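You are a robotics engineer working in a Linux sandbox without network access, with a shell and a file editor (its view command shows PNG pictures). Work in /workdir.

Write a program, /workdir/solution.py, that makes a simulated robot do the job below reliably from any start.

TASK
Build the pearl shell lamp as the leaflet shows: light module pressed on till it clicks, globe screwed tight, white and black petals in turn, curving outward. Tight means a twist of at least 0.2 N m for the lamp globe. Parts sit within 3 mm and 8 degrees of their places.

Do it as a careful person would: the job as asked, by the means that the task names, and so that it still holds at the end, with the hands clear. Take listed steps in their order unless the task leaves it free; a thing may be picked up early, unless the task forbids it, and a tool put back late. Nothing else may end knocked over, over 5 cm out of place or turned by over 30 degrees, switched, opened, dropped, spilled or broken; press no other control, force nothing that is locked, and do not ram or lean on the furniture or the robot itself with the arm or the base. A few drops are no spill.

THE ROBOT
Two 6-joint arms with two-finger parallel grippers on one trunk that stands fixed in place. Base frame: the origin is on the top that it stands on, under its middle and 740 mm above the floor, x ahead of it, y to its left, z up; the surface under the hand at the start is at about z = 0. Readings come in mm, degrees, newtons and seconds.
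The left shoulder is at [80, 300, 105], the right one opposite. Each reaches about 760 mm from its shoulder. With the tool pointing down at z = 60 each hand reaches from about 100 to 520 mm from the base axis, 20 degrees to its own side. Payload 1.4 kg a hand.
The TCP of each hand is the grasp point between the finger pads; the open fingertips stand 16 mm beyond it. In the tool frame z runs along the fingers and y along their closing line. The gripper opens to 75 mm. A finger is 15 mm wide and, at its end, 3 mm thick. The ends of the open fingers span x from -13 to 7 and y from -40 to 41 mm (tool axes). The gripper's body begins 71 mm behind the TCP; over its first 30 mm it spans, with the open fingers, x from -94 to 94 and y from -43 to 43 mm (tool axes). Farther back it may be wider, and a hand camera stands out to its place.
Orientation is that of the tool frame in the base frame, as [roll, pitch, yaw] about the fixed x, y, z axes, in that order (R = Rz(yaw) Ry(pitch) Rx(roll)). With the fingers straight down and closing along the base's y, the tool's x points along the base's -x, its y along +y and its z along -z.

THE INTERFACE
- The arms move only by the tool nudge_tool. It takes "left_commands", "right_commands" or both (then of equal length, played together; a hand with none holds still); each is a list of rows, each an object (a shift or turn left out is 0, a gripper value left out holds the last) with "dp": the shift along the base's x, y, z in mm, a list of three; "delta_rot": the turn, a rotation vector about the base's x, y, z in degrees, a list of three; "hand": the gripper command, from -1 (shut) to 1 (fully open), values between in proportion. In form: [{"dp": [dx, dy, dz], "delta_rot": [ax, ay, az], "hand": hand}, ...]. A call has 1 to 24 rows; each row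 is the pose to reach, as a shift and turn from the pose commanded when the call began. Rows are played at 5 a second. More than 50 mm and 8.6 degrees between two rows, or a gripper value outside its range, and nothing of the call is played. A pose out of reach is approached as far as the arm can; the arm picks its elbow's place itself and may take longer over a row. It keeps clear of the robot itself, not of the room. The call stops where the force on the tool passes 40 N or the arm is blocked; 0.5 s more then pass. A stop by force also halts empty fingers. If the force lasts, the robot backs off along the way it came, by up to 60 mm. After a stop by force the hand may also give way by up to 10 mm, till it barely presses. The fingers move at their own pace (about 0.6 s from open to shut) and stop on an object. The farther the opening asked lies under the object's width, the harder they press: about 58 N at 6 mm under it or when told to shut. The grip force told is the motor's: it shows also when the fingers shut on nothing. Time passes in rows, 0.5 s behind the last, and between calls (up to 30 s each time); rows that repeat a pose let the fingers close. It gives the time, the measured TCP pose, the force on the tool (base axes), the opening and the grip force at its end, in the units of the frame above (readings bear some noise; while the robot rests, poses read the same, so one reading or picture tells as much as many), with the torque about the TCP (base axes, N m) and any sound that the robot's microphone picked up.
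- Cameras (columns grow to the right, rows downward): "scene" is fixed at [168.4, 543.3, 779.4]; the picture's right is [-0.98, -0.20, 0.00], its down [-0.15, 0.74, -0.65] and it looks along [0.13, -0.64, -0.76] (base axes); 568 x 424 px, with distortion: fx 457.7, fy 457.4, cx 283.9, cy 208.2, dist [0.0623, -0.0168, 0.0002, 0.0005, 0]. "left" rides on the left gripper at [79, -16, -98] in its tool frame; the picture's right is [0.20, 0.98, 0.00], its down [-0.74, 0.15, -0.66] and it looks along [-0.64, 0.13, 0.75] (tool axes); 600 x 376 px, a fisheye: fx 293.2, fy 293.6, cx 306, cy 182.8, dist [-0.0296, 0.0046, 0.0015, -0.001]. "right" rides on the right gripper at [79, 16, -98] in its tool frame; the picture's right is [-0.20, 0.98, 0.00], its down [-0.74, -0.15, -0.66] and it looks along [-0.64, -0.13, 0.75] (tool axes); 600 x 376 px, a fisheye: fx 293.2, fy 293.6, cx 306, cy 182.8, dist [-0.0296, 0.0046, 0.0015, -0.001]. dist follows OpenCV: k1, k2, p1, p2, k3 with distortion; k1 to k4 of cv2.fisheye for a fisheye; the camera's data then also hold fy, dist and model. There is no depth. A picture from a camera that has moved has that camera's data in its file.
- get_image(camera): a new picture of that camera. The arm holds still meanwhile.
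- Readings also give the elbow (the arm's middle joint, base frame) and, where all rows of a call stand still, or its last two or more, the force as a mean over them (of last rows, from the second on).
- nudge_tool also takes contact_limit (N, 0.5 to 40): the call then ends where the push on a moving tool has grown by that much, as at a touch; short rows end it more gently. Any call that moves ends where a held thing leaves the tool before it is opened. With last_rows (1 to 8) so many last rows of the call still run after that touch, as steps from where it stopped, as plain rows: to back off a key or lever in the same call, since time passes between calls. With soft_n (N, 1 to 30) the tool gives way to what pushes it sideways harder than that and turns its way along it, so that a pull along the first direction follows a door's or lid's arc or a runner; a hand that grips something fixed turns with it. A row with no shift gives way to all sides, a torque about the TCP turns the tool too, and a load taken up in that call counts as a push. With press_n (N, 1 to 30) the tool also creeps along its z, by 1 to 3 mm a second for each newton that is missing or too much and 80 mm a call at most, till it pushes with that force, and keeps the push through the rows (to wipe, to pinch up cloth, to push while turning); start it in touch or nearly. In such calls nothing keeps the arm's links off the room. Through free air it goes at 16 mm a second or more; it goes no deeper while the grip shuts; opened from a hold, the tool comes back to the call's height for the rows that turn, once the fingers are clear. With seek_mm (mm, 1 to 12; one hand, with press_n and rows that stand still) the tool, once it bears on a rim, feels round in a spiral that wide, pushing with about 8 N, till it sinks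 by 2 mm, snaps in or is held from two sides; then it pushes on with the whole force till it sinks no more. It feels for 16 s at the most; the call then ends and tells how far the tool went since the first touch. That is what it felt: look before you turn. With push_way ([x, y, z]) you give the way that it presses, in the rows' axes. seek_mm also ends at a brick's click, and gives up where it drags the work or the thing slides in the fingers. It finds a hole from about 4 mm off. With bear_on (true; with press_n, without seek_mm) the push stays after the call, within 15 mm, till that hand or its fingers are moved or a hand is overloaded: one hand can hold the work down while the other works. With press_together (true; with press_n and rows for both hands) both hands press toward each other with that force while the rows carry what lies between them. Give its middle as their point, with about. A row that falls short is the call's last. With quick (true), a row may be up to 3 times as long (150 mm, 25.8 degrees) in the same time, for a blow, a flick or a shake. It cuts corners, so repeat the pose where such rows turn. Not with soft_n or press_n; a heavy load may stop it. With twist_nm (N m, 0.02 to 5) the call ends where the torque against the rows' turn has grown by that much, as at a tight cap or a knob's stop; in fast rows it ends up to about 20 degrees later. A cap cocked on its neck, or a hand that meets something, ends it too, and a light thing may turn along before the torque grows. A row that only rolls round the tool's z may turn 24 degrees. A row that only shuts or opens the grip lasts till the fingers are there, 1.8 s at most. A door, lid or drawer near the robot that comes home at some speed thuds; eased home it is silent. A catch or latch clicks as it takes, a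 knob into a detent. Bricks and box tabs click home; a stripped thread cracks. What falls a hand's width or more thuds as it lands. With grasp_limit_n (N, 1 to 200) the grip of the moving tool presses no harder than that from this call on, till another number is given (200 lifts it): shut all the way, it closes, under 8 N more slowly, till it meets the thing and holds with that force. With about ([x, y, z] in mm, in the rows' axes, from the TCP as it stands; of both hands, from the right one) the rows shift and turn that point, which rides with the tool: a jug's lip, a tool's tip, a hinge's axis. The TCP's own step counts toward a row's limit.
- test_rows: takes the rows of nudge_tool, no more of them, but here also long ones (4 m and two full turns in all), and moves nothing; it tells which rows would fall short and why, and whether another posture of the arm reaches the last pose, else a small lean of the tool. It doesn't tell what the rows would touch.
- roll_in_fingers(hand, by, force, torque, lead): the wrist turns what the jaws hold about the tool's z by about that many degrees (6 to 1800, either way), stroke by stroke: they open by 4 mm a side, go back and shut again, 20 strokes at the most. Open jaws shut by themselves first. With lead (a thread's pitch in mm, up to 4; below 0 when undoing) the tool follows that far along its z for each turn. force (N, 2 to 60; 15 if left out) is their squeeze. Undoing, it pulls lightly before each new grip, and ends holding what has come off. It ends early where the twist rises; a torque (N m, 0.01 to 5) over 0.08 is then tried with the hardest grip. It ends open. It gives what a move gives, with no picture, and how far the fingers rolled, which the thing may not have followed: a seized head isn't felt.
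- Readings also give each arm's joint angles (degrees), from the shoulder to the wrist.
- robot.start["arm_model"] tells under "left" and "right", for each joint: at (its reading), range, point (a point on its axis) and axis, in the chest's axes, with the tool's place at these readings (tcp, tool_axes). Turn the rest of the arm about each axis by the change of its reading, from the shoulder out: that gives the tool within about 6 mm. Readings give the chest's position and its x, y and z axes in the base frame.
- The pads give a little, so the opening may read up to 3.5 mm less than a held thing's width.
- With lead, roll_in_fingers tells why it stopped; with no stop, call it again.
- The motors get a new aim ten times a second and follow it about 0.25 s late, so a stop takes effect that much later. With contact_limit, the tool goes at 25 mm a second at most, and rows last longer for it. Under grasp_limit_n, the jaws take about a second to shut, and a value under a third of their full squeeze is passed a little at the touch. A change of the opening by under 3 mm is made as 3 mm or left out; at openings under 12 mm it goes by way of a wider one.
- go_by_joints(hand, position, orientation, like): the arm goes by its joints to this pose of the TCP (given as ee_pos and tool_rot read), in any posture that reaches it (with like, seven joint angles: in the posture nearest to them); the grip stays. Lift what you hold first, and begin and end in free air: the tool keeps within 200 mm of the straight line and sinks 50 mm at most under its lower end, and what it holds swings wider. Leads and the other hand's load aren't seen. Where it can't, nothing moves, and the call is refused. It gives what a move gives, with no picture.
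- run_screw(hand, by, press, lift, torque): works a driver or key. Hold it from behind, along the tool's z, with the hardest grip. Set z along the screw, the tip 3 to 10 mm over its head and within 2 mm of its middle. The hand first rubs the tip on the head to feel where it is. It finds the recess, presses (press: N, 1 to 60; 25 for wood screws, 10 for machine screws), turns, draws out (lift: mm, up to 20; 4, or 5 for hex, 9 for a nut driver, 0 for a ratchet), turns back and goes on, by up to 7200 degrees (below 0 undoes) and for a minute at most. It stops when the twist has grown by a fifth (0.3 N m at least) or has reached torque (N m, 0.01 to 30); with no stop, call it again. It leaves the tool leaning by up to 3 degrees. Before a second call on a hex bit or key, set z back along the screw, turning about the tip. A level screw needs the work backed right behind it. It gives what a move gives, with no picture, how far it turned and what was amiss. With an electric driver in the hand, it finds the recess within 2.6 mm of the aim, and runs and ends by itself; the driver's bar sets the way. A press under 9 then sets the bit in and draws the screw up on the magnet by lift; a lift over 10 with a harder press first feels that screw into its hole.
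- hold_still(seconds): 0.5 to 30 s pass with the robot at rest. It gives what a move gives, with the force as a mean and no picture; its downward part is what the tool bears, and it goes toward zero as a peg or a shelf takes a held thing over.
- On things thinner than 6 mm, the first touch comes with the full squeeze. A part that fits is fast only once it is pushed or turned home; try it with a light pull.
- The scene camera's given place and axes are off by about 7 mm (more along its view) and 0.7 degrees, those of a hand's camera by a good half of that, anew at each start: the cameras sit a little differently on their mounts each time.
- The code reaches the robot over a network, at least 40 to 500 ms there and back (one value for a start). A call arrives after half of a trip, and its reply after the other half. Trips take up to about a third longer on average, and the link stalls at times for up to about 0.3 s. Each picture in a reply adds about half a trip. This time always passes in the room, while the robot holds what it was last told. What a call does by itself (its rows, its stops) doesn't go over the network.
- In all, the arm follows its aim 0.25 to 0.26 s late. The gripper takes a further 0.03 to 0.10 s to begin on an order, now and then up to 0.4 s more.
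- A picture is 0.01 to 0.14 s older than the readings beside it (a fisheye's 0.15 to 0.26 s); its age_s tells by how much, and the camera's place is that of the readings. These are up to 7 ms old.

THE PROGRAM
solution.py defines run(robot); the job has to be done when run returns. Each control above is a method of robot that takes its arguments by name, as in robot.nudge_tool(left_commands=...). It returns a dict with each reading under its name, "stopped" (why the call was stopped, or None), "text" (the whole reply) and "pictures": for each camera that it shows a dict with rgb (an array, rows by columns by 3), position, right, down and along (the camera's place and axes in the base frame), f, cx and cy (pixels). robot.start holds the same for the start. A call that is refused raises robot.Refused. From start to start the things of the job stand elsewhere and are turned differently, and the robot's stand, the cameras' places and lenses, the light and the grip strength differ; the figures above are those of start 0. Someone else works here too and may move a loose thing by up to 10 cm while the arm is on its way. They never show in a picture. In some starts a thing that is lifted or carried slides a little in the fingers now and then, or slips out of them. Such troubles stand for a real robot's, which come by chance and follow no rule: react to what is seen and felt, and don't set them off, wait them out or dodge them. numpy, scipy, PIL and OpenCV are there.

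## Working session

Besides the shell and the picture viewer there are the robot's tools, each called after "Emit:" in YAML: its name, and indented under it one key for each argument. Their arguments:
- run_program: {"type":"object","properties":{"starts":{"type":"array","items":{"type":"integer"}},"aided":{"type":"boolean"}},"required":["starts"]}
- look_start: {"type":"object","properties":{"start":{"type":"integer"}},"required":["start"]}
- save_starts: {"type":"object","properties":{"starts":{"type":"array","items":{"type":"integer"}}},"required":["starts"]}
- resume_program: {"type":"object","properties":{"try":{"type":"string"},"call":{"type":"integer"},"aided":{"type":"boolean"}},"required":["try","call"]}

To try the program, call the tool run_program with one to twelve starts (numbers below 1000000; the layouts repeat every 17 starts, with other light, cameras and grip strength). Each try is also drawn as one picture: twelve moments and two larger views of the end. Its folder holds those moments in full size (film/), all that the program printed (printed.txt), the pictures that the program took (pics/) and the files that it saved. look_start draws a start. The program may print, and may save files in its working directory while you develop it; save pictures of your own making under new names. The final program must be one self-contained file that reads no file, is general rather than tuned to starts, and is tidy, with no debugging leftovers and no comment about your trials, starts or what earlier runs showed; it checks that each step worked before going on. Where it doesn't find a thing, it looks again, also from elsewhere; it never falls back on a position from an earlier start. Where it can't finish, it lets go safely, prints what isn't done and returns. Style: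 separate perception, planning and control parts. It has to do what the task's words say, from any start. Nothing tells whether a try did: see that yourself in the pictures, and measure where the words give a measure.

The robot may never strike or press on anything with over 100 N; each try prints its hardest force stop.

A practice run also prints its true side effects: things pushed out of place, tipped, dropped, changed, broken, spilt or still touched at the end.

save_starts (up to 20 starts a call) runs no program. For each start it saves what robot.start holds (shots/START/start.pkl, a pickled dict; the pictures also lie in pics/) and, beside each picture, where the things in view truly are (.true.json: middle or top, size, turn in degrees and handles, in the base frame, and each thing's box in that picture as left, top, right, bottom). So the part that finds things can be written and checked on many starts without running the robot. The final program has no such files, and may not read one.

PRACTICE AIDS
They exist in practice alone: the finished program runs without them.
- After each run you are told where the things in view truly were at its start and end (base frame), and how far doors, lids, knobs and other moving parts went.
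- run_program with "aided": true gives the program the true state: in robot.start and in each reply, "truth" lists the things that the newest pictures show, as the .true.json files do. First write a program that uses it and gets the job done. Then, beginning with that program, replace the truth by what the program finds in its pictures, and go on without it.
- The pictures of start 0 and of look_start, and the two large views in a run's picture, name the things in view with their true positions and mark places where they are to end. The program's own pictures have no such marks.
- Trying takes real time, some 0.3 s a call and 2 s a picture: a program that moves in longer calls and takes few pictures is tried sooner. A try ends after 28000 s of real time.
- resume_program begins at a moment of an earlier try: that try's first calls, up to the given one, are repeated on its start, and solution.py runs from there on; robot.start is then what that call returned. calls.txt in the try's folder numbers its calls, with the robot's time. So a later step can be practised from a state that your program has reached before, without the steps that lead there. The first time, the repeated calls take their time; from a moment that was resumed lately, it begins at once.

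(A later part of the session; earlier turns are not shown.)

View /workdir/view/m0.png

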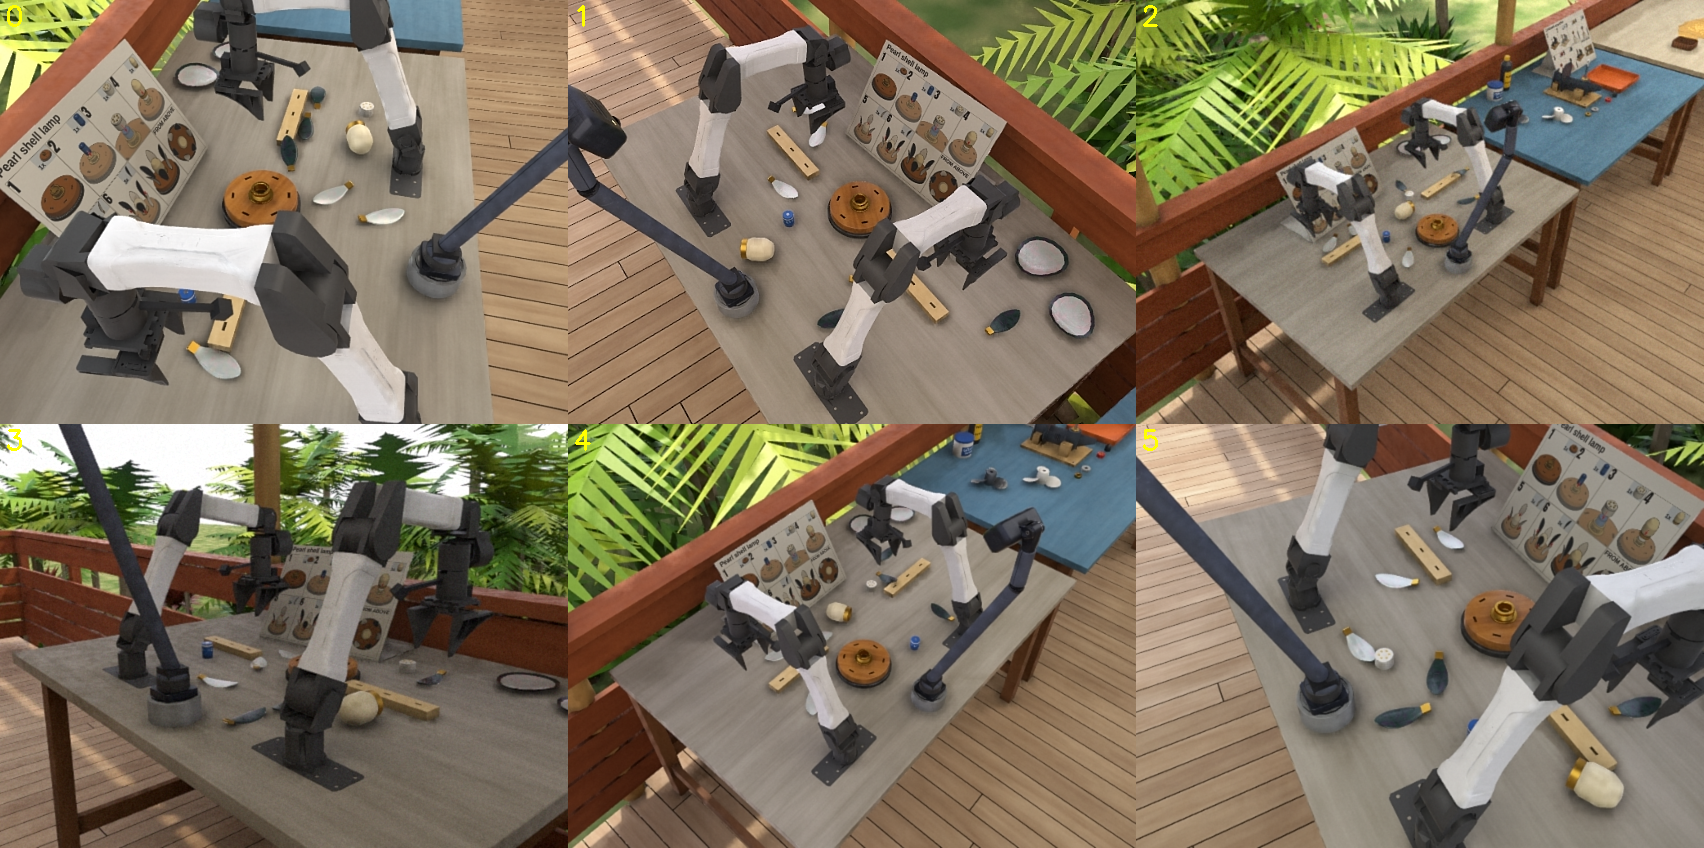

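View /workdir/view/m1.png

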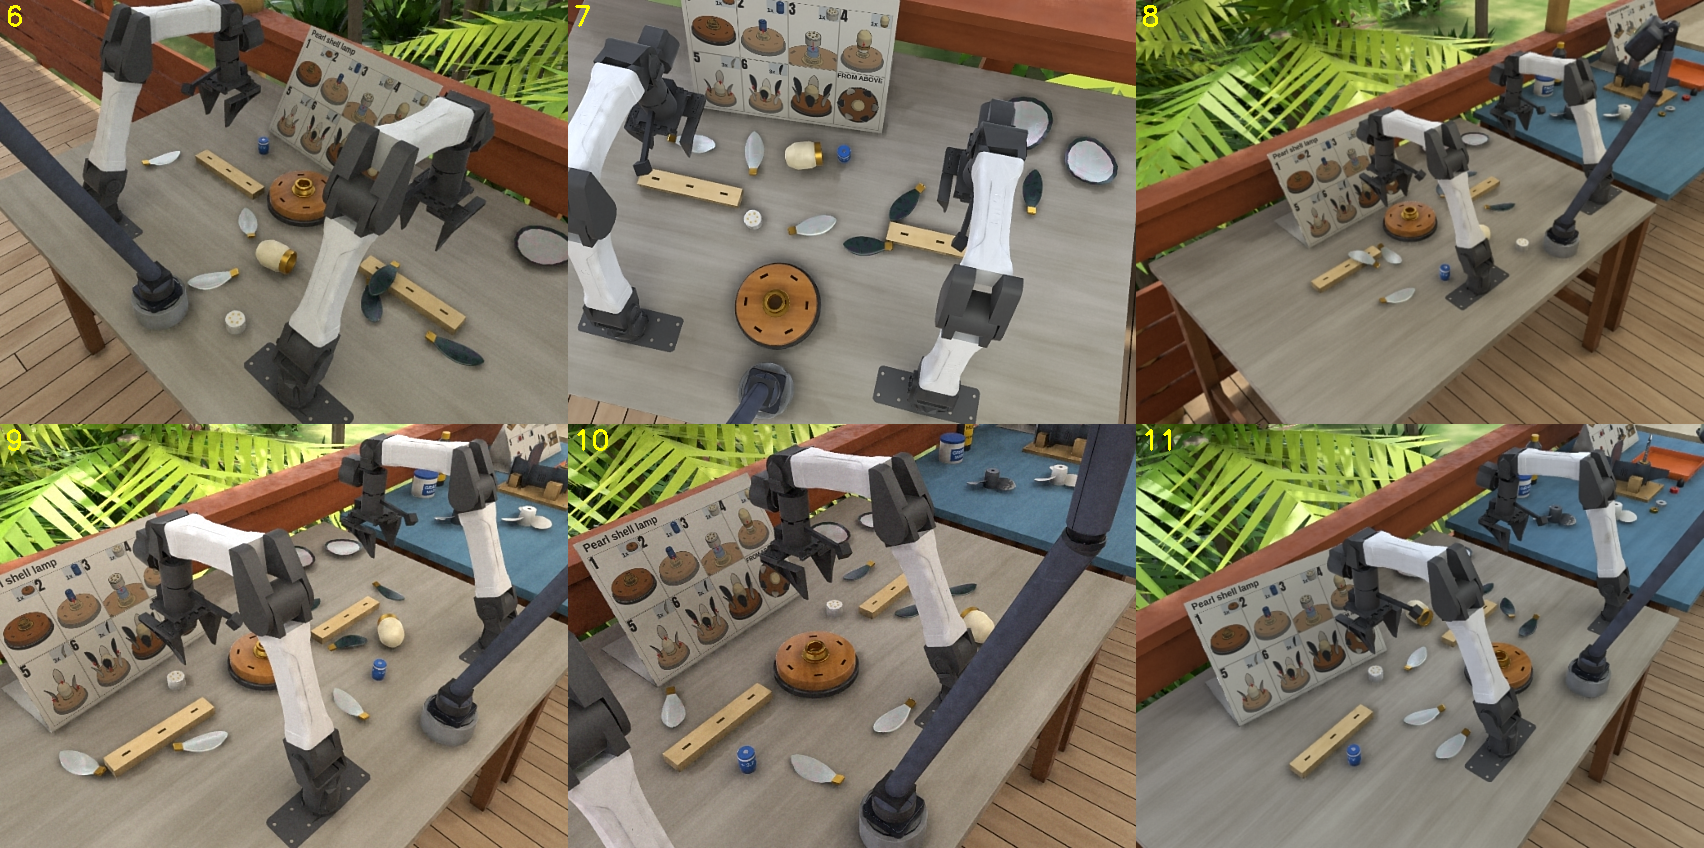

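View /workdir/view/m2.png

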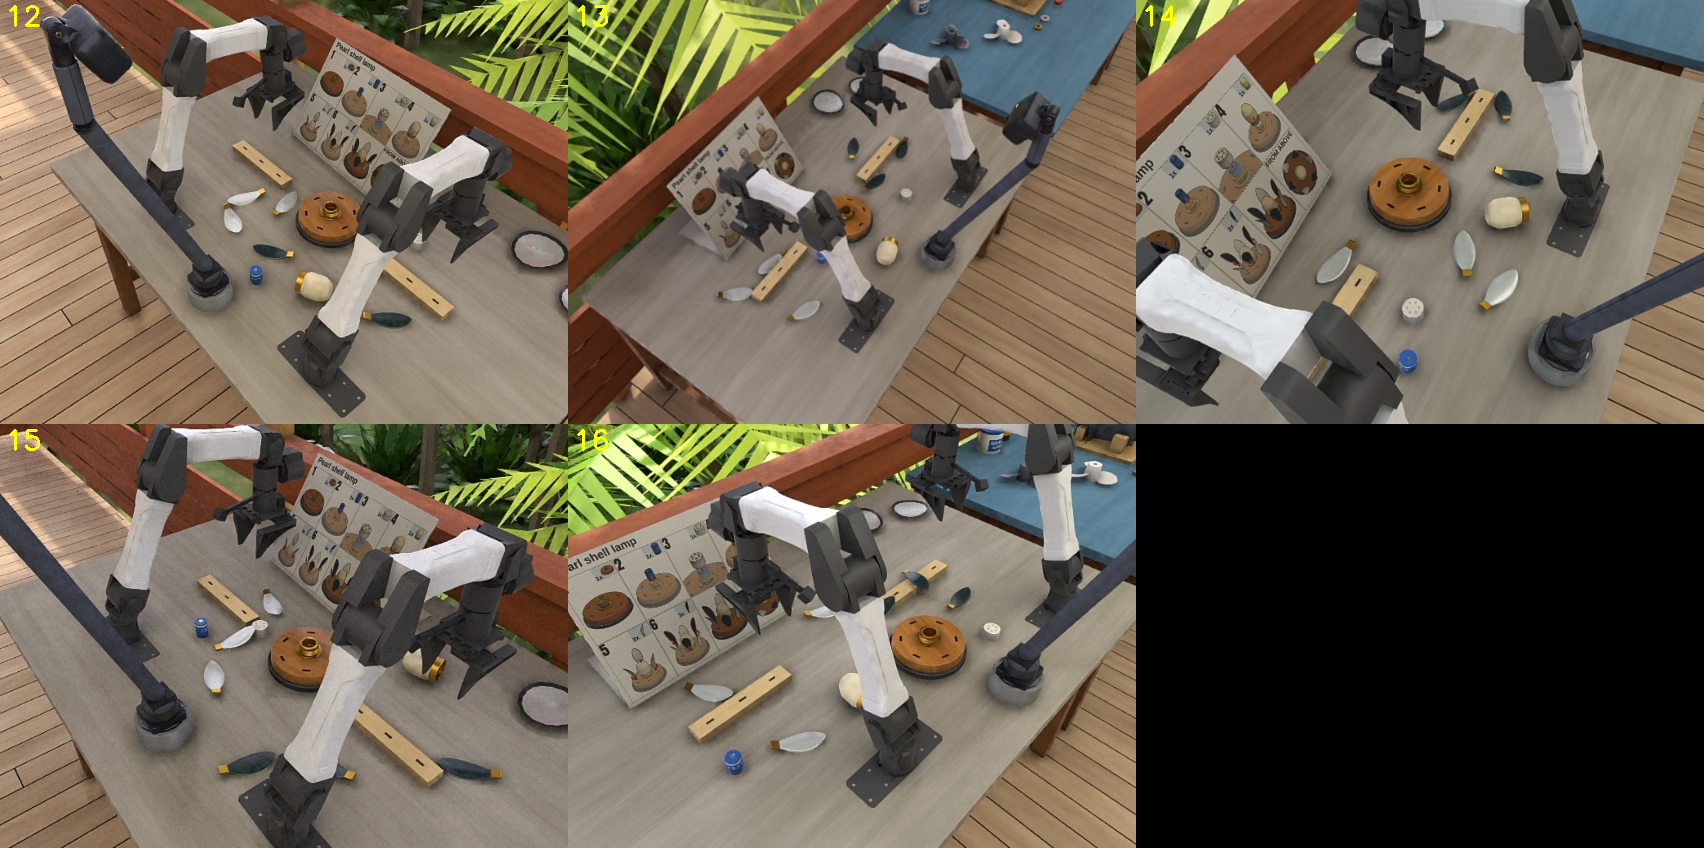

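```bash
cd /workdir
cat > dev/kin.py <<'E'
import numpy as np, pickle
from scipy.spatial.transform import Rotation as Rot
for s in (0,1,5):
    d=pickle.load(open(f'/workdir/shots/{s}/start.pkl','rb'))
    for h in ('left','right'):
        m=d['arm_model'][h]
        # zero pose: undo joints
        at=np.array(m['at']); P=np.array(m['point']); A=np.array(m['axis']); tcp=np.array(m['tcp']); T=np.array(m['tool_axes'])
        q0=np.array([0,0,0,90,0,90,0.])
        R=np.eye(3); t=np.zeros(3); out=[]
        for i in range(7):
            out.append((R@P[i]+t,R@A[i]))
            if i==2: continue
            Ri=Rot.from_rotvec(A[i]/np.linalg.norm(A[i])*np.radians(q0[i]-at[i])).as_matrix()
            t=R@(P[i]-Ri@P[i])+t; R=R@Ri
        print(s,h)
        for o in out: print('  ',np.round(o[0],1),np.round(o[1],3))
        print('  tcp',np.round(R@tcp+t,1),np.round(R@T.T,3).T.tolist())
E
python3 dev/kin.py | head -40
cat > solution.py <<'E'
import numpy as np, os, sys, time
from scipy.spatial.transform import Rotation as Rot
def run(robot):
    print(os.getcwd(), sys.version, os.listdir('.'))
    print([k for k in robot.start])
    print(robot.start.get('truth'))
    def go(h,p,R):
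        try:
            r=robot.go_by_joints(hand=h,position=list(map(float,p)),orientation=list(Rot.from_matrix(R).as_euler('xyz',degrees=True)))
            print(r['text'])
        except robot.Refused as e: print('refused',e)
    D=np.diag([-1.,1,-1])
    def ori(yaw,pitch): return Rot.from_euler('z',yaw,degrees=True).as_matrix()@Rot.from_euler('y',-pitch,degrees=True).as_matrix()@D
    go('left',[400,300,250],ori(0,0))
    for y in (220,120,20):
        go('left',[500,y,260],ori(0,10))
        r=robot.get_image(camera='left'); print(r['text'], r.keys())
    r=robot.nudge_tool(left_commands=[{'dp':[-20,0,10]}]); print(r['text'], r.keys(), r['pictures'].keys())
    print(robot.test_rows(left_commands=[{'dp':[-20,0,10]},{'dp':[600,0,10]}]))
E
```

```text
0 left
   [ 60.  300.  -40.9] [ 0.  0. -1.]
   [ 80. 300.   0.] [0. 1. 0.]
   [ 80. 300.   0.] [0. 0. 0.]
   [ 80. 300. 264.] [ 0.  1. -0.]
   [325.  299.9 324. ] [ 0.  1. -0.]
   [398.9 300.  363.6] [ 0. -0.  1.]
   [434.3 300.  324.1] [-1.  0.  0.]
  tcp [565.2 299.9 280.1] [[-0.0, -0.0, -1.0], [0.0, 1.0, -0.0], [1.0, -0.0, -0.0]]
0 right
   [  60.  -300.   -40.9] [0. 0. 1.]
   [  80. -300.    0.] [0. 1. 0.]
   [  80. -300.    0.] [0. 0. 0.]
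   [  79.9 -299.9  264. ] [ 0.  1. -0.]
   [ 325.  -300.   324.1] [0. 1. 0.]
   [ 399.  -300.1  363.5] [-0.  0. -1.]
   [ 434.3 -300.1  324. ] [ 1. -0. -0.]
  tcp [ 565.4 -300.   280. ] [[-0.0, -0.0, -1.0], [0.0, 1.0, 0.0], [1.0, -0.0, -0.0]]
1 left
   [ 60.  300.  -40.9] [ 0.  0. -1.]
   [ 80. 300.   0.] [-0.  1.  0.]
   [ 80. 300.   0.] [0. 0. 0.]
   [ 80.  300.  264.1] [-0.  1. -0.]
   [324.9 300.  324. ] [-0.  1.  0.]
   [399.  300.  363.5] [0. 0. 1.]
   [434.2 300.  324.1] [-1. -0. -0.]
  tcp [565.2 300.  280.1] [[0.0, -0.0, -1.0], [-0.0, 1.0, -0.0], [1.0, 0.0, 0.0]]
1 right
   [  60.  -300.   -40.9] [0. 0. 1.]
   [  80. -300.    0.] [-0.  1.  0.]
   [  80. -300.    0.] [0. 0. 0.]
   [  80. -300.  264.] [-0.  1.  0.]
   [ 325.  -300.   324.1] [-0.  1. -0.]
   [ 399.  -300.   363.6] [-0. -0. -1.]
   [ 434.3 -300.   324.1] [1. 0. 0.]
  tcp [ 565.4 -300.   280. ] [[-0.0, -0.0, -1.0], [-0.0, 1.0, 0.0], [1.0, 0.0, 0.0]]
5 left
   [ 60.  300.  -40.9] [ 0.  0. -1.]
   [ 80. 300.   0.] [0. 1. 0.]
   [ 80. 300.   0.] [0. 0. 0.]
```

Emit:
run_program:
  starts: [7]
  aided: true

```text
start 7: the program ran to its end; ended at 4 s after 9 calls; force stops 0; side effects: none; picture: runs/003_start7/film.png
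truly, at the start (base frame, mm): lamp base middle [160.0, 23.0, 31.0], turned -81.0 degrees; lamp battery middle [504.0, -32.0, 20.0], turned 177.0 degrees; white shell petal middle [466.0, 162.0, 10.0], turned 104.0 degrees; white shell petal middle [462.0, 302.0, 10.0], turned 4.0 degrees; white shell petal middle [337.0, -2.0, 10.0], turned 28.0 degrees; black shell petal middle [322.0, -127.0, 10.0], turned -170.0 degrees; black shell petal middle [433.0, -186.0, 10.0], turned -121.0 degrees; black shell petal middle [515.0, -443.0, 10.0], turned 92.0 degrees; light module middle [321.0, 120.0, 12.0], turned -67.0 degrees; lamp globe middle [479.0, 51.0, 29.0], turned 112.0 degrees; leaflet middle [658.0, 116.0, 133.0], turned -86.0 degrees; polished half shell middle [670.0, -400.0, 6.0], turned -90.0 degrees; polished half shell middle [610.0, -550.0, 6.0], turned -20.0 degrees
truly, at the end (base frame, mm): lamp base middle [160.0, 23.0, 31.0], turned -81.0 degrees; lamp battery middle [504.0, -32.0, 20.0], turned 177.0 degrees; white shell petal middle [466.0, 162.0, 10.0], turned 104.0 degrees; white shell petal middle [462.0, 302.0, 10.0], turned 4.0 degrees; white shell petal middle [337.0, -2.0, 10.0], turned 28.0 degrees; black shell petal middle [322.0, -127.0, 10.0], turned -170.0 degrees; black shell petal middle [433.0, -186.0, 10.0], turned -121.0 degrees; black shell petal middle [515.0, -443.0, 10.0], turned 92.0 degrees; light module middle [321.0, 120.0, 12.0], turned -67.0 degrees; lamp globe middle [479.0, 51.0, 29.0], turned 112.0 degrees; polished half shell middle [670.0, -400.0, 6.0], turned -90.0 degrees; leaflet middle [658.0, 116.0, 133.0], turned -86.0 degrees; polished half shell middle [610.0, -550.0, 6.0], turned -20.0 degrees
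rot', 'right_ft_force', 'right_moment', 'right_finger_gap', 'right_finger_force', 'right_joint angles', 'right_elbow', "left joints allow a turn about the tool's z of", 'chest position', 'chest axes', 'truth', 'pictures']) dict_keys([])
{'stopped': None, 'text': 'left hand would fall short: row 2 (row 2: joint 4 at its end (1 is at the shoulder); short by 558.0 mm and 0.0 degrees; no clear posture reaches the last pose from here)', 'left hand would fall short': 'row 2 (row 2: joint 4 at its end (1 is at the shoulder); short by 558.0 mm and 0.0 degrees; no clear posture reaches the last pose from here)', 'truth': [{'name': 'lamp base', 'centre': [160.0, 23.0, 31.0], 'size': [172.0, 172.0, 62.0], 'yaw': -81.0, 'tilt': 0, 'foot_top_z': [0.0, 62.0]}, {'name': 'lamp battery', 'centre': [504.0, -32.0, 20.0], 'size': [28.0, 28.0, 40.0], 'yaw': 177.0, 'tilt': 0, 'foot_top_z': [0.0, 40.0]}, {'name': 'white shell petal', 'centre': [466.0, 162.0, 10.0], 'size': [42.0, 31.0, 98.0], 'yaw': 104.0, 'tilt': 108, 'foot_top_z': [-20.0, 39.0]}, {'name': 'white shell petal', 'centre': [462.0, 302.0, 10.0], 'size': [42.0, 31.0, 98.0], 'yaw': 4.0, 'tilt': 108, 'foot_top_z': [-20.0, 39.0]}, {'name': 'white shell petal', 'centre': [337.0, -2.0, 10.0], 'size': [42.0, 31.0, 98.0], 'yaw': 28.0, 'tilt': 108, 'foot_top_z': [-20.0, 39.0]}, {'name': 'black shell petal', 'centre': [322.0, -127.0, 10.0], 'size': [42.0, 31.0, 98.0], 'yaw': -170.0, 'tilt': 108, 'foot_top_z': [-20.0, 39.0]}, {'name': 'black shell petal', 'centre': [433.0, -186.0, 10.0], 'size': [42.0, 31.0, 98.0], 'yaw': -121.0, 'tilt': 108, 'foot_top_z': [-20.0, 39.0]}, {'name': 'black shell petal', 'centre': [515.0, -443.0, 10.0], 'size': [42.0, 31.0, 98.0], 'yaw': 92.0, 'tilt': 108, 'foot_top_z': [-20.0, 39.0]}, {'name': 'light module',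 'centre': [321.0, 120.0, 12.0], 'size': [37.0, 37.0, 24.0], 'yaw': -67.0, 'tilt': 0, 'foot_top_z': [0.0, 24.0]}, {'name': 'lamp globe', 'centre': [479.0, 51.0, 29.0], 'size': [58.0, 58.0, 78.0], 'yaw': 112.0, 'tilt': 90, 'foot_top_z': [0.0, 58.0]}, {'name': 'polished half shell', 'centre': [670.0, -400.0, 6.0], 'size': [124.0, 124.0, 12.0], 'yaw': -90.0, 'tilt': 0, 'foot_top_z': [0.0, 13.0]}, {'name': 'leaflet', 'centre': [658.0, 116.0, 133.0], 'size': [420.0, 193.0, 265.0], 'yaw': -86.0, 'tilt': 0, 'foot_top_z': [0.0, 265.0]}, {'name': 'polished half shell', 'centre': [610.0, -550.0, 6.0], 'size': [108.0, 108.0, 12.0], 'yaw': -20.0, 'tilt': 0, 'foot_top_z': [0.0, 13.0]}], 'pictures': {}}
```

```bash
cd /workdir; ls -R runs/003_start7; cut -c1-400 runs/003_start7/printed.txt | head -120; cat runs/003_start7/calls.txt | cut -c1-200
```

```text
runs/003_start7:
calls.txt
film
film.png
pics
printed.txt
solution.py

runs/003_start7/film:
00_0s.png
01_0s.png
02_0s.png
03_0s.png
04_0s.png
05_0s.png
06_4s.png
07_4s.png
08_4s.png
09_4s.png
10_4s.png
11_4s.png

runs/003_start7/pics:
000_left.json
000_left.png
000_right.json
000_right.png
000_scene.json
000_scene.png
003_left.json
003_left.png
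005_left.json
005_left.png
007_left.json
007_left.png
/workdir/runs/003_start7 3.13.15 (main, Aug  5 2026, 12:25:43) [GCC 15.3.0] ['.link', 'solution.py', 'printed.txt', 'pics']
['stopped', 'text', 'time_s', 'left_ee_pos', 'left_tool_rot', 'left_ft_force', 'left_moment', 'left_finger_gap', 'left_finger_force', 'left_joint angles', 'left_elbow', 'right_ee_pos', 'right_tool_rot', 'right_ft_force', 'right_moment', 'right_finger_gap', 'right_finger_force', 'right_joint angles', 'right_elbow', 'chest position', 'chest axes', 'truth', 'pictures', 'arm_model']
[{'name': 'lamp base', 'centre': [160.0, 23.0, 31.0], 'size': [172.0, 172.0, 62.0], 'yaw': -81.0, 'tilt': 0, 'foot_top_z': [0.0, 62.0]}, {'name': 'lamp battery', 'centre': [504.0, -32.0, 20.0], 'size': [28.0, 28.0, 40.0], 'yaw': 177.0, 'tilt': 0, 'foot_top_z': [0.0, 40.0]}, {'name': 'white shell petal', 'centre': [466.0, 162.0, 10.0], 'size': [42.0, 31.0, 98.0], 'yaw': 104.0, 'tilt': 108, 'foot_to
refused it found no way there; nothing moved
refused it found no way there; nothing moved
taken dict_keys(['stopped', 'text', 'taken', 'truth', 'pictures'])
refused it found no way there; nothing moved
taken dict_keys(['stopped', 'text', 'taken', 'truth', 'pictures'])
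refused it found no way there; nothing moved
taken dict_keys(['stopped', 'text', 'taken', 'truth', 'pictures'])
time_s: 3.3
left_ee_pos: [379.7, 294.7, 130.5]
left_tool_rot: [-179.4, 0.2, -179.8]
left_ft_force: [6.0, 1.1, 1.9]
left_moment: [0.01, 0.0, 0.0]
left_finger_gap: 75.1
left_finger_force: 0.1
left_joint angles: [0.5, 20.3, 0.0, 79.4, 80.2, 89.4, 0.7]
left_elbow: [171.0, 299.1, 353.2]
right_ee_pos: [399.9, -297.0, 130.7]
right_tool_rot: [179.6, 0.5, 179.5]
right_ft_force: [-0.8, 0.1, -0.3]
right_moment: [-0.03, -0.01, 0.02]
right_finger_gap: 75.1
right_finger_force: 0.1
right_joint angles: [0.2, 24.9, 0.0, 72.8, 81.8, 89.6, 0.7]
right_elbow: [190.9, -300.0, 345.0]
left joints allow a turn about the tool's z of: [120.0, -120.0]
chest position: [-0.1, -0.0, 104.8]
chest axes: [[1.0, 0.0, 0.0], [0.0, 1.0, 0.0], [0.0, 0.0, 1.0]] dict_keys(['stopped', 'text', 'time_s', 'left_ee_pos', 'left_tool_rot', 'left_ft_force', 'left_moment', 'left_finger_gap', 'left_finger_force', 'left_joint angles', 'left_elbow', 'right_ee_pos', 'right_tool_rot', 'right_ft_force', 'right_moment', 'right_finger_gap', 'right_finger_force', 'right_joint angles', 'right_elbow', "left join
{'stopped': None, 'text': 'left hand would fall short: row 2 (row 2: joint 4 at its end (1 is at the shoulder); short by 558.0 mm and 0.0 degrees; no clear posture reaches the last pose from here)', 'left hand would fall short': 'row 2 (row 2: joint 4 at its end (1 is at the shoulder); short by 558.0 mm and 0.0 degrees; no clear posture reaches the last pose from here)', 'truth': [{'name': 'lamp b
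1 0.7 s get_image
2 1.5 s get_image
3 2.1 s get_image
4 3.3 s nudge_tool
5 3.5 s test_rows
```

```bash
cd /workdir; cat > dev/lib.py <<'E'
import numpy as np, pickle, cv2
from scipy.spatial.transform import Rotation as Rot
SIDE={'left':1.,'right':-1.}
def rx(a): return Rot.from_euler('x',a,degrees=True).as_matrix()
def ry(a): return Rot.from_euler('y',a,degrees=True).as_matrix()
def rz(a): return Rot.from_euler('z',a,degrees=True).as_matrix()
T0=np.array([[0,0,1.],[0,1,0],[-1,0,0]])
LO=np.array([-148,-88,2,-88,2,-118.]); HI=np.array([173,118,175,88,178,118.])
def fk(h,q,full=False):
    s=SIDE[h]
    R=rz(-s*q[0]); p=np.array([60,300*s,105.])+R@[20,0,0]; pts=[p]
    R=R@ry(q[1]); p=p+R@[0,0,264.]; pts.append(p)
    R=R@ry(q[2]-90); p=p+R@[245,0,60.]; pts.append(p)
    R=R@ry(q[3]); p=p+R@[74,0,0.]; pts.append(p)
    R=R@rz(s*(q[4]-90))@rx(-s*q[5]); p=p+R@[166.3,0,-44.]
    return (p,R@T0,pts) if full else (p,R@T0)
def ik(h,p,R):
    s=SIDE[h]
    W=p-166.3*R[:,2]-44*R[:,0]-[60,300*s,105]
    a=np.degrees(np.arctan2(W[1],W[0]))
    M=rz(-a)@R@T0.T
    z=M[:,0]
    q6=np.degrees(np.arcsin(np.clip(z[1],-1,1))); pit=np.degrees(np.arctan2(-z[2],z[0]))
    if pit<-90: pit+=360
    N=rz(-q6)@ry(-pit)@M
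    roll=np.degrees(np.arctan2(N[2,1],N[1,1]))
    r=np.hypot(W[0],W[1])-20-74*np.cos(np.radians(pit)); zz=W[2]+74*np.sin(np.radians(pit))
    L1,L2=264.,np.hypot(245,60); d=np.hypot(r,zz)
    c=(d*d-L1*L1-L2*L2)/(2*L1*L2)
    if abs(c)>1: return None
    b=np.arccos(c)
    q2=np.degrees(np.arctan2(r,zz)-np.arctan2(L2*np.sin(b),L1+L2*np.cos(b)))
    q4=np.degrees(b+np.arctan2(60,245))
    return np.array([-s*a,q2,q4,pit-q2-(q4-90),90+s*q6,-s*roll])
def margin(q): return -99 if q is None else float(np.min(np.minimum(q-LO,HI-q)))
def pose(r,h): return np.array(r[h+'_ee_pos']),Rot.from_euler('xyz',r[h+'_tool_rot'],degrees=True).as_matrix()
def joints(r,h): return np.delete(np.array(r[h+'_joint angles']),2)
D=np.diag([-1.,1,-1])
def ori(yaw,pitch,roll=0): return rz(yaw)@ry(-pitch)@D@rz(roll)
def eul(R): return [float(x) for x in Rot.from_matrix(R).as_euler('xyz',degrees=True)]
def rv(R): return Rot.from_matrix(R).as_rotvec(degrees=True)
def rm(v): return Rot.from_rotvec(v,degrees=True).as_matrix()
if __name__=='__main__':
    d=pickle.load(open('/workdir/shots/0/start.pkl','rb'))
    for h in SIDE:
        p,R=pose(d,h); q=joints(d,h); print(p,fk(h,q)[0],rv(R.T@fk(h,q)[1]),q,ik(h,p,R))
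        q=np.array([20,30,80,40,60,50.]); print(ik(h,*fk(h,q)))
    for z in (20,60,80,110,140):
      for pit in (0,10,20,30,45,60,90):
        rs=[r for r in range(50,800,5) if margin(ik('left',np.array([60.+r,300,z]),ori(0,pit)))>1]
        print(z,pit,rs[0] if rs else None,rs[-1] if rs else None,end=' | ')
      print()
E
python3 dev/lib.py
cat > solution.py <<'E'
import sys; sys.path.insert(0,'/workdir/dev')
from lib import *
def run(robot):
    def go(h,p,R):
        p=np.array(p,float); q=ik(h,p,R)
        try:
            r=robot.go_by_joints(hand=h,position=list(map(float,p)),orientation=eul(R))
            pp,RR=pose(r,h)
            print(r['time_s'],'q',np.round(q,1),joints(r,h),'err',np.round(pp-p,1),np.round(rv(RR@R.T),1),r[h+'_ft_force'], 'fk',np.round(fk(h,joints(r,h))[0]-pp,1))
        except robot.Refused as e: print('refused',e,q)
    for p,R in (([480,230,260],ori(0,35)),([500,120,250],ori(0,35)),([510,20,250],ori(-10,35))):
        go('left',p,R)
        robot.get_image(camera='left')
    for p,R in (([520,250,130],ori(0,35)),([520,130,130],ori(0,35)),([530,20,130],ori(-10,35))):
        go('left',p,R)
        robot.get_image(camera='left')
    go('left',[350,200,150],ori(-20,0))
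    for p,R in (([190,-20,140],ori(-60,0)),([170,10,100],ori(-70,0)),([170,0,120],ori(-70,-20))):
        go('left',p,R)
        robot.get_image(camera='left')
    robot.get_image(camera='scene')
E
```

```text
[399.9 296.2 117.7] [399.88614722 296.01812291 117.4062919 ] [0.00607007 0.00736181 0.09993497] [ 0.3 24.6 76.2 78.7 89.4  0.6] [ 0.26391161 24.59940685 76.13296115 78.76071327 89.4058338   0.66392203]
[20. 30. 80. 40. 60. 50.]
[ 399.8 -297.4  130.5] [ 399.65681037 -297.19262851  130.49796277] [-4.16674808e-03  4.21050962e-03  2.92422627e-05] [ 0.2 24.9 72.8 81.9 89.6  0.6] [ 0.17070315 24.9316769  72.7530814  81.91127738 89.604004    0.57070287]
[20. 30. 80. 40. 60. 50.]
20 0 50 460 | 20 10 50 505 | 20 20 50 550 | 20 30 55 595 | 20 45 130 660 | 20 60 260 715 | 20 90 505 770 | 
60 0 50 440 | 60 10 50 490 | 60 20 50 535 | 60 30 50 580 | 60 45 105 650 | 60 60 175 705 | 60 90 445 775 | 
80 0 50 425 | 80 10 50 480 | 80 20 50 525 | 80 30 50 575 | 80 45 90 640 | 80 60 165 700 | 80 90 380 775 | 
110 0 50 395 | 110 10 50 460 | 110 20 50 510 | 110 30 50 560 | 110 45 90 630 | 110 60 150 695 | 110 90 340 770 | 
140 0 95 355 | 140 10 75 435 | 140 20 60 495 | 140 30 50 545 | 140 45 90 615 | 140 60 125 680 | 140 90 305 770 | 
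```

Emit:
run_program:
  starts: [7]

```text
start 7: the program crashed; ended at 3 s after 3 calls; force stops 0; side effects: none; picture: runs/004_start7/film.png
truly, at the start (base frame, mm): lamp base middle [160.0, 23.0, 31.0], turned -81.0 degrees; lamp battery middle [504.0, -32.0, 20.0], turned 177.0 degrees; white shell petal middle [466.0, 162.0, 10.0], turned 104.0 degrees; white shell petal middle [462.0, 302.0, 10.0], turned 4.0 degrees; white shell petal middle [337.0, -2.0, 10.0], turned 28.0 degrees; black shell petal middle [322.0, -127.0, 10.0], turned -170.0 degrees; black shell petal middle [433.0, -186.0, 10.0], turned -121.0 degrees; black shell petal middle [515.0, -443.0, 10.0], turned 92.0 degrees; light module middle [321.0, 120.0, 12.0], turned -67.0 degrees; lamp globe middle [479.0, 51.0, 29.0], turned 112.0 degrees; leaflet middle [658.0, 116.0, 133.0], turned -86.0 degrees; polished half shell middle [670.0, -400.0, 6.0], turned -90.0 degrees; polished half shell middle [610.0, -550.0, 6.0], turned -20.0 degrees
truly, at the end (base frame, mm): lamp base middle [160.0, 23.0, 31.0], turned -81.0 degrees; lamp battery middle [504.0, -32.0, 20.0], turned 177.0 degrees; white shell petal middle [466.0, 162.0, 10.0], turned 104.0 degrees; white shell petal middle [462.0, 302.0, 10.0], turned 4.0 degrees; white shell petal middle [337.0, -2.0, 10.0], turned 28.0 degrees; black shell petal middle [322.0, -127.0, 10.0], turned -170.0 degrees; black shell petal middle [433.0, -186.0, 10.0], turned -121.0 degrees; black shell petal middle [515.0, -443.0, 10.0], turned 92.0 degrees; light module middle [321.0, 120.0, 12.0], turned -67.0 degrees; lamp globe middle [479.0, 51.0, 29.0], turned 112.0 degrees; leaflet middle [658.0, 116.0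, 133.0], turned -86.0 degrees; polished half shell middle [670.0, -400.0, 6.0], turned -90.0 degrees; polished half shell middle [610.0, -550.0, 6.0], turned -20.0 degrees
1.1 q [11.  19.6 53.5 72.4 96.3  9. ] [11.  19.7 53.8 73.  95.2  8.1] err [-2.7 -2.  -3.6] [-0.2  1.1 -1.4] [1.8, 0.6, -0.7] fk [-0.3  0.  -0.1]
Traceback (most recent call last):
  File "solution.py", line 12, in run
    go('left',p,R)
    ~~^^^^^^^^^^^^
  File "solution.py", line 9, in go
    print(r['time_s'],'q',np.round(q,1),joints(r,h),'err',np.round(pp-p,1),np.round(rv(RR@R.T),1),r[h+'_ft_force'], 'fk',np.round(fk(h,joints(r,h))[0]-pp,1))
                          ~~~~~~~~^^^^^
TypeError: unsupported operand type(s) for *: 'NoneType' and 'float'
```

```bash
cd /workdir; cat >> dev/lib.py <<'E'
def dgo(robot,h,p,R):
    p=np.array(p,float); q=ik(h,p,R)
    if q is None: print('no ik',p); return None
    try:
        r=robot.go_by_joints(hand=h,position=list(map(float,p)),orientation=eul(R))
        pp,RR=pose(r,h)
        print(r['time_s'],r['stopped'],'q',np.round(q,1),np.round(joints(r,h)-q,1),'err',np.round(pp-p,1),np.round(rv(RR@R.T),1),r[h+'_ft_force'])
        return r
    except robot.Refused as e: print('refused',e,np.round(q,1))
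E
cat > solution.py <<'E'
import sys; sys.path.insert(0,'/workdir/dev')
from lib import *
def run(robot):
    go=lambda *a: dgo(robot,*a)
    for p,R in (([500,230,230],ori(0,35)),([520,120,220],ori(0,45)),([520,20,200],ori(-10,45))):
        go('left',p,R)
        robot.get_image(camera='left')
    for p,R in (([520,250,130],ori(0,35)),([520,130,130],ori(0,35)),([530,20,130],ori(-10,35))):
        go('left',p,R)
        robot.get_image(camera='left')
    go('left',[350,200,140],ori(-20,5))
    for p,R in (([190,-20,140],ori(-60,0)),([170,10,100],ori(-70,0)),([170,50,120],ori(-70,-15))):
        go('left',p,R)
        robot.get_image(camera='left')
    robot.get_image(camera='scene')
E
```

```text
(no output)
```

Emit:
run_program:
  starts: [7]
  aided: true

```text
start 7: the program ran to its end; ended at 16 s after 20 calls; force stops 0; side effects: none; picture: runs/005_start7/film.png
truly, at the start (base frame, mm): lamp base middle [160.0, 23.0, 31.0], turned -81.0 degrees; lamp battery middle [504.0, -32.0, 20.0], turned 177.0 degrees; white shell petal middle [466.0, 162.0, 10.0], turned 104.0 degrees; white shell petal middle [462.0, 302.0, 10.0], turned 4.0 degrees; white shell petal middle [337.0, -2.0, 10.0], turned 28.0 degrees; black shell petal middle [322.0, -127.0, 10.0], turned -170.0 degrees; black shell petal middle [433.0, -186.0, 10.0], turned -121.0 degrees; black shell petal middle [515.0, -443.0, 10.0], turned 92.0 degrees; light module middle [321.0, 120.0, 12.0], turned -67.0 degrees; lamp globe middle [479.0, 51.0, 29.0], turned 112.0 degrees; leaflet middle [658.0, 116.0, 133.0], turned -86.0 degrees; polished half shell middle [670.0, -400.0, 6.0], turned -90.0 degrees; polished half shell middle [610.0, -550.0, 6.0], turned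 -20.0 degrees
truly, at the end (base frame, mm): lamp base middle [160.0, 23.0, 31.0], turned -81.0 degrees; lamp battery middle [504.0, -32.0, 20.0], turned 177.0 degrees; white shell petal middle [466.0, 162.0, 10.0], turned 104.0 degrees; white shell petal middle [462.0, 302.0, 10.0], turned 4.0 degrees; white shell petal middle [337.0, -2.0, 10.0], turned 28.0 degrees; black shell petal middle [322.0, -127.0, 10.0], turned -170.0 degrees; black shell petal middle [433.0, -186.0, 10.0], turned -121.0 degrees; black shell petal middle [515.0, -443.0, 10.0], turned 92.0 degrees; light module middle [321.0, 120.0, 12.0], turned -67.0 degrees; lamp globe middle [479.0, 51.0, 29.0], turned 112.0 degrees; polished half shell middle [670.0, -400.0, 6.0], turned -90.0 degrees; polished half shell middle [610.0, -550.0, 6.0], turned -20.0 degrees
1.1 None q [10.4 20.8 59.4 65.2 96.   8.6] [-0.1  0.1  0.4  1.1 -1.3 -1.3] err [-5.4 -0.8 -5.2] [ 0.   1.8 -1.6] [1.5, 0.7, -1.0]
2.6 None q [ 25.7  23.4  62.8  51.8 107.9  18.8] [-0.   0.  -0.4  2.  -1.8 -1.3] err [-6.9 -1.1 -3. ] [ 0.4  2.  -2.2] [-6.1, 2.5, -4.5]
4.2 None q [ 35.3  34.8  50.   53.1 107.6  18.4] [-0.1 -0.2  0.1 -0.6  0.   0.2] err [ 1.  -0.4  2.6] [-0.4 -0.5  0.1] [-6.6, 4.5, -5.2]
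6.0 None q [ 7.1 19.8 84.3 41.2 94.1  5.8] [-0.   0.4 -0.4  1.5  1.3  1.1] err [-4.   3.7 -3.9] [0.7 1.5 1.6] [6.1, -2.0, 1.9]
7.5 None q [ 23.   27.9  72.4  46.9 102.9  19.2] [-0.1 -0.5  0.7 -1.5 -1.7 -1.5] err [ 1.5 -4.   1.8] [-1.1 -0.7 -2.1] [-6.4, 3.8, -2.1]
9.3 None q [ 33.2  45.3  43.9  58.  103.1  19.4] [-0.  -0.1 -0.  -1.2 -0.4 -0.3] err [ 3.6 -3.2  2.8] [-0.8 -1.  -0.4] [-7.7, 6.1, -3.9]
11.1 None q [19.1 12.7 86.3 76.  89.9 -0.9] [-0.   0.5 -0.4 -0.5  1.1  1.2] err [ 4.3  1.  -0.6] [ 0.8 -0.7  1.3] [4.4, -1.2, 1.0]
12.6 None q [67.  27.  67.6 85.4 90.   7. ] [-0.1 -0.3  0.4 -1.   0.  -0.5] err [ 1.8 -2.  -0.4] [-0.8 -0.4 -0.4] [-2.1, 6.4, -3.3]
14.3 None q [69.3 18.2 89.1 72.7 90.  -0.7] [ 0.1  0.1 -0.   1.3  0.   1.1] err [-3.   4.8  0.7] [1.3 0.5 1.1] [1.2, -4.5, 2.1]
refused it found no way there; nothing moved [67.1 23.6 81.6 89.8 90.7 -2.8]
```

```bash
cd /workdir; ls runs/005_start7/pics/*.png; cat > dev/sheet.py <<'E'
import sys,cv2,numpy as np,glob,os
# sheet.py out cols scale rot files...
out,cols,sc,rot=sys.argv[1],int(sys.argv[2]),float(sys.argv[3]),int(sys.argv[4])
ims=[]
for f in sys.argv[5:]:
    im=cv2.imread(f)
    if rot and 'scene' not in f: im=im[::-1,::-1].copy()
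    im=cv2.resize(im,None,fx=sc,fy=sc,interpolation=cv2.INTER_CUBIC if sc>1 else cv2.INTER_AREA)
    cv2.putText(im,os.path.basename(f)[:-4],(5,18),0,0.55,(0,255,255),1,cv2.LINE_AA)
    ims.append(im)
H=max(i.shape[0] for i in ims);W=max(i.shape[1] for i in ims)
ims=[cv2.copyMakeBorder(i,0,H-i.shape[0],0,W-i.shape[1],0) for i in ims]
while len(ims)%cols: ims.append(ims[0]*0)
cv2.imwrite(out,np.vstack([np.hstack(ims[k:k+cols]) for k in range(0,len(ims),cols)]))
E
cd runs/005_start7/pics; python3 /workdir/dev/sheet.py /workdir/view/a.png 2 1.5 1 00[246]_left.png 010_left.png;  python3 /workdir/dev/sheet.py /workdir/view/b.png 2 1.5 1 008_left.png 01[2579]_left.png
```

```text
runs/005_start7/pics/000_left.png
runs/005_start7/pics/000_right.png
runs/005_start7/pics/000_scene.png
runs/005_start7/pics/002_left.png
runs/005_start7/pics/004_left.png
runs/005_start7/pics/006_left.png
runs/005_start7/pics/009_left.png
runs/005_start7/pics/011_left.png
runs/005_start7/pics/013_left.png
runs/005_start7/pics/017_left.png
runs/005_start7/pics/019_left.png
runs/005_start7/pics/021_left.png
runs/005_start7/pics/022_scene.png[ WARN:0@0.036] global loadsave.cpp:275 findDecoder imread_('010_left.png'): can't open/read file: check file path/integrity
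Traceback (most recent call last):
  File "/workdir/dev/sheet.py", line 7, in <module>
    if rot and 'scene' not in f: im=im[::-1,::-1].copy()
                                    ~~^^^^^^^^^^^
TypeError: 'NoneType' object is not subscriptable
[ WARN:0@0.006] global loadsave.cpp:275 findDecoder imread_('008_left.png'): can't open/read file: check file path/integrity
Traceback (most recent call last):
  File "/workdir/dev/sheet.py", line 7, in <module>
    if rot and 'scene' not in f: im=im[::-1,::-1].copy()
                                    ~~^^^^^^^^^^^
TypeError: 'NoneType' object is not subscriptable
```

View /workdir/view/a.png

```text
The path /workdir/view/a.png does not exist. Please provide a valid path.
```

View /workdir/view/b.png

```text
The path /workdir/view/b.png does not exist. Please provide a valid path.
```

```bash
cd /workdir/runs/005_start7/pics; python3 /workdir/dev/sheet.py /workdir/view/a.png 2 1.5 1 00[246]_left.png 011_left.png;  python3 /workdir/dev/sheet.py /workdir/view/b.png 2 1.5 1 009_left.png 01[379]_left.png
```

```text
(no output)
```

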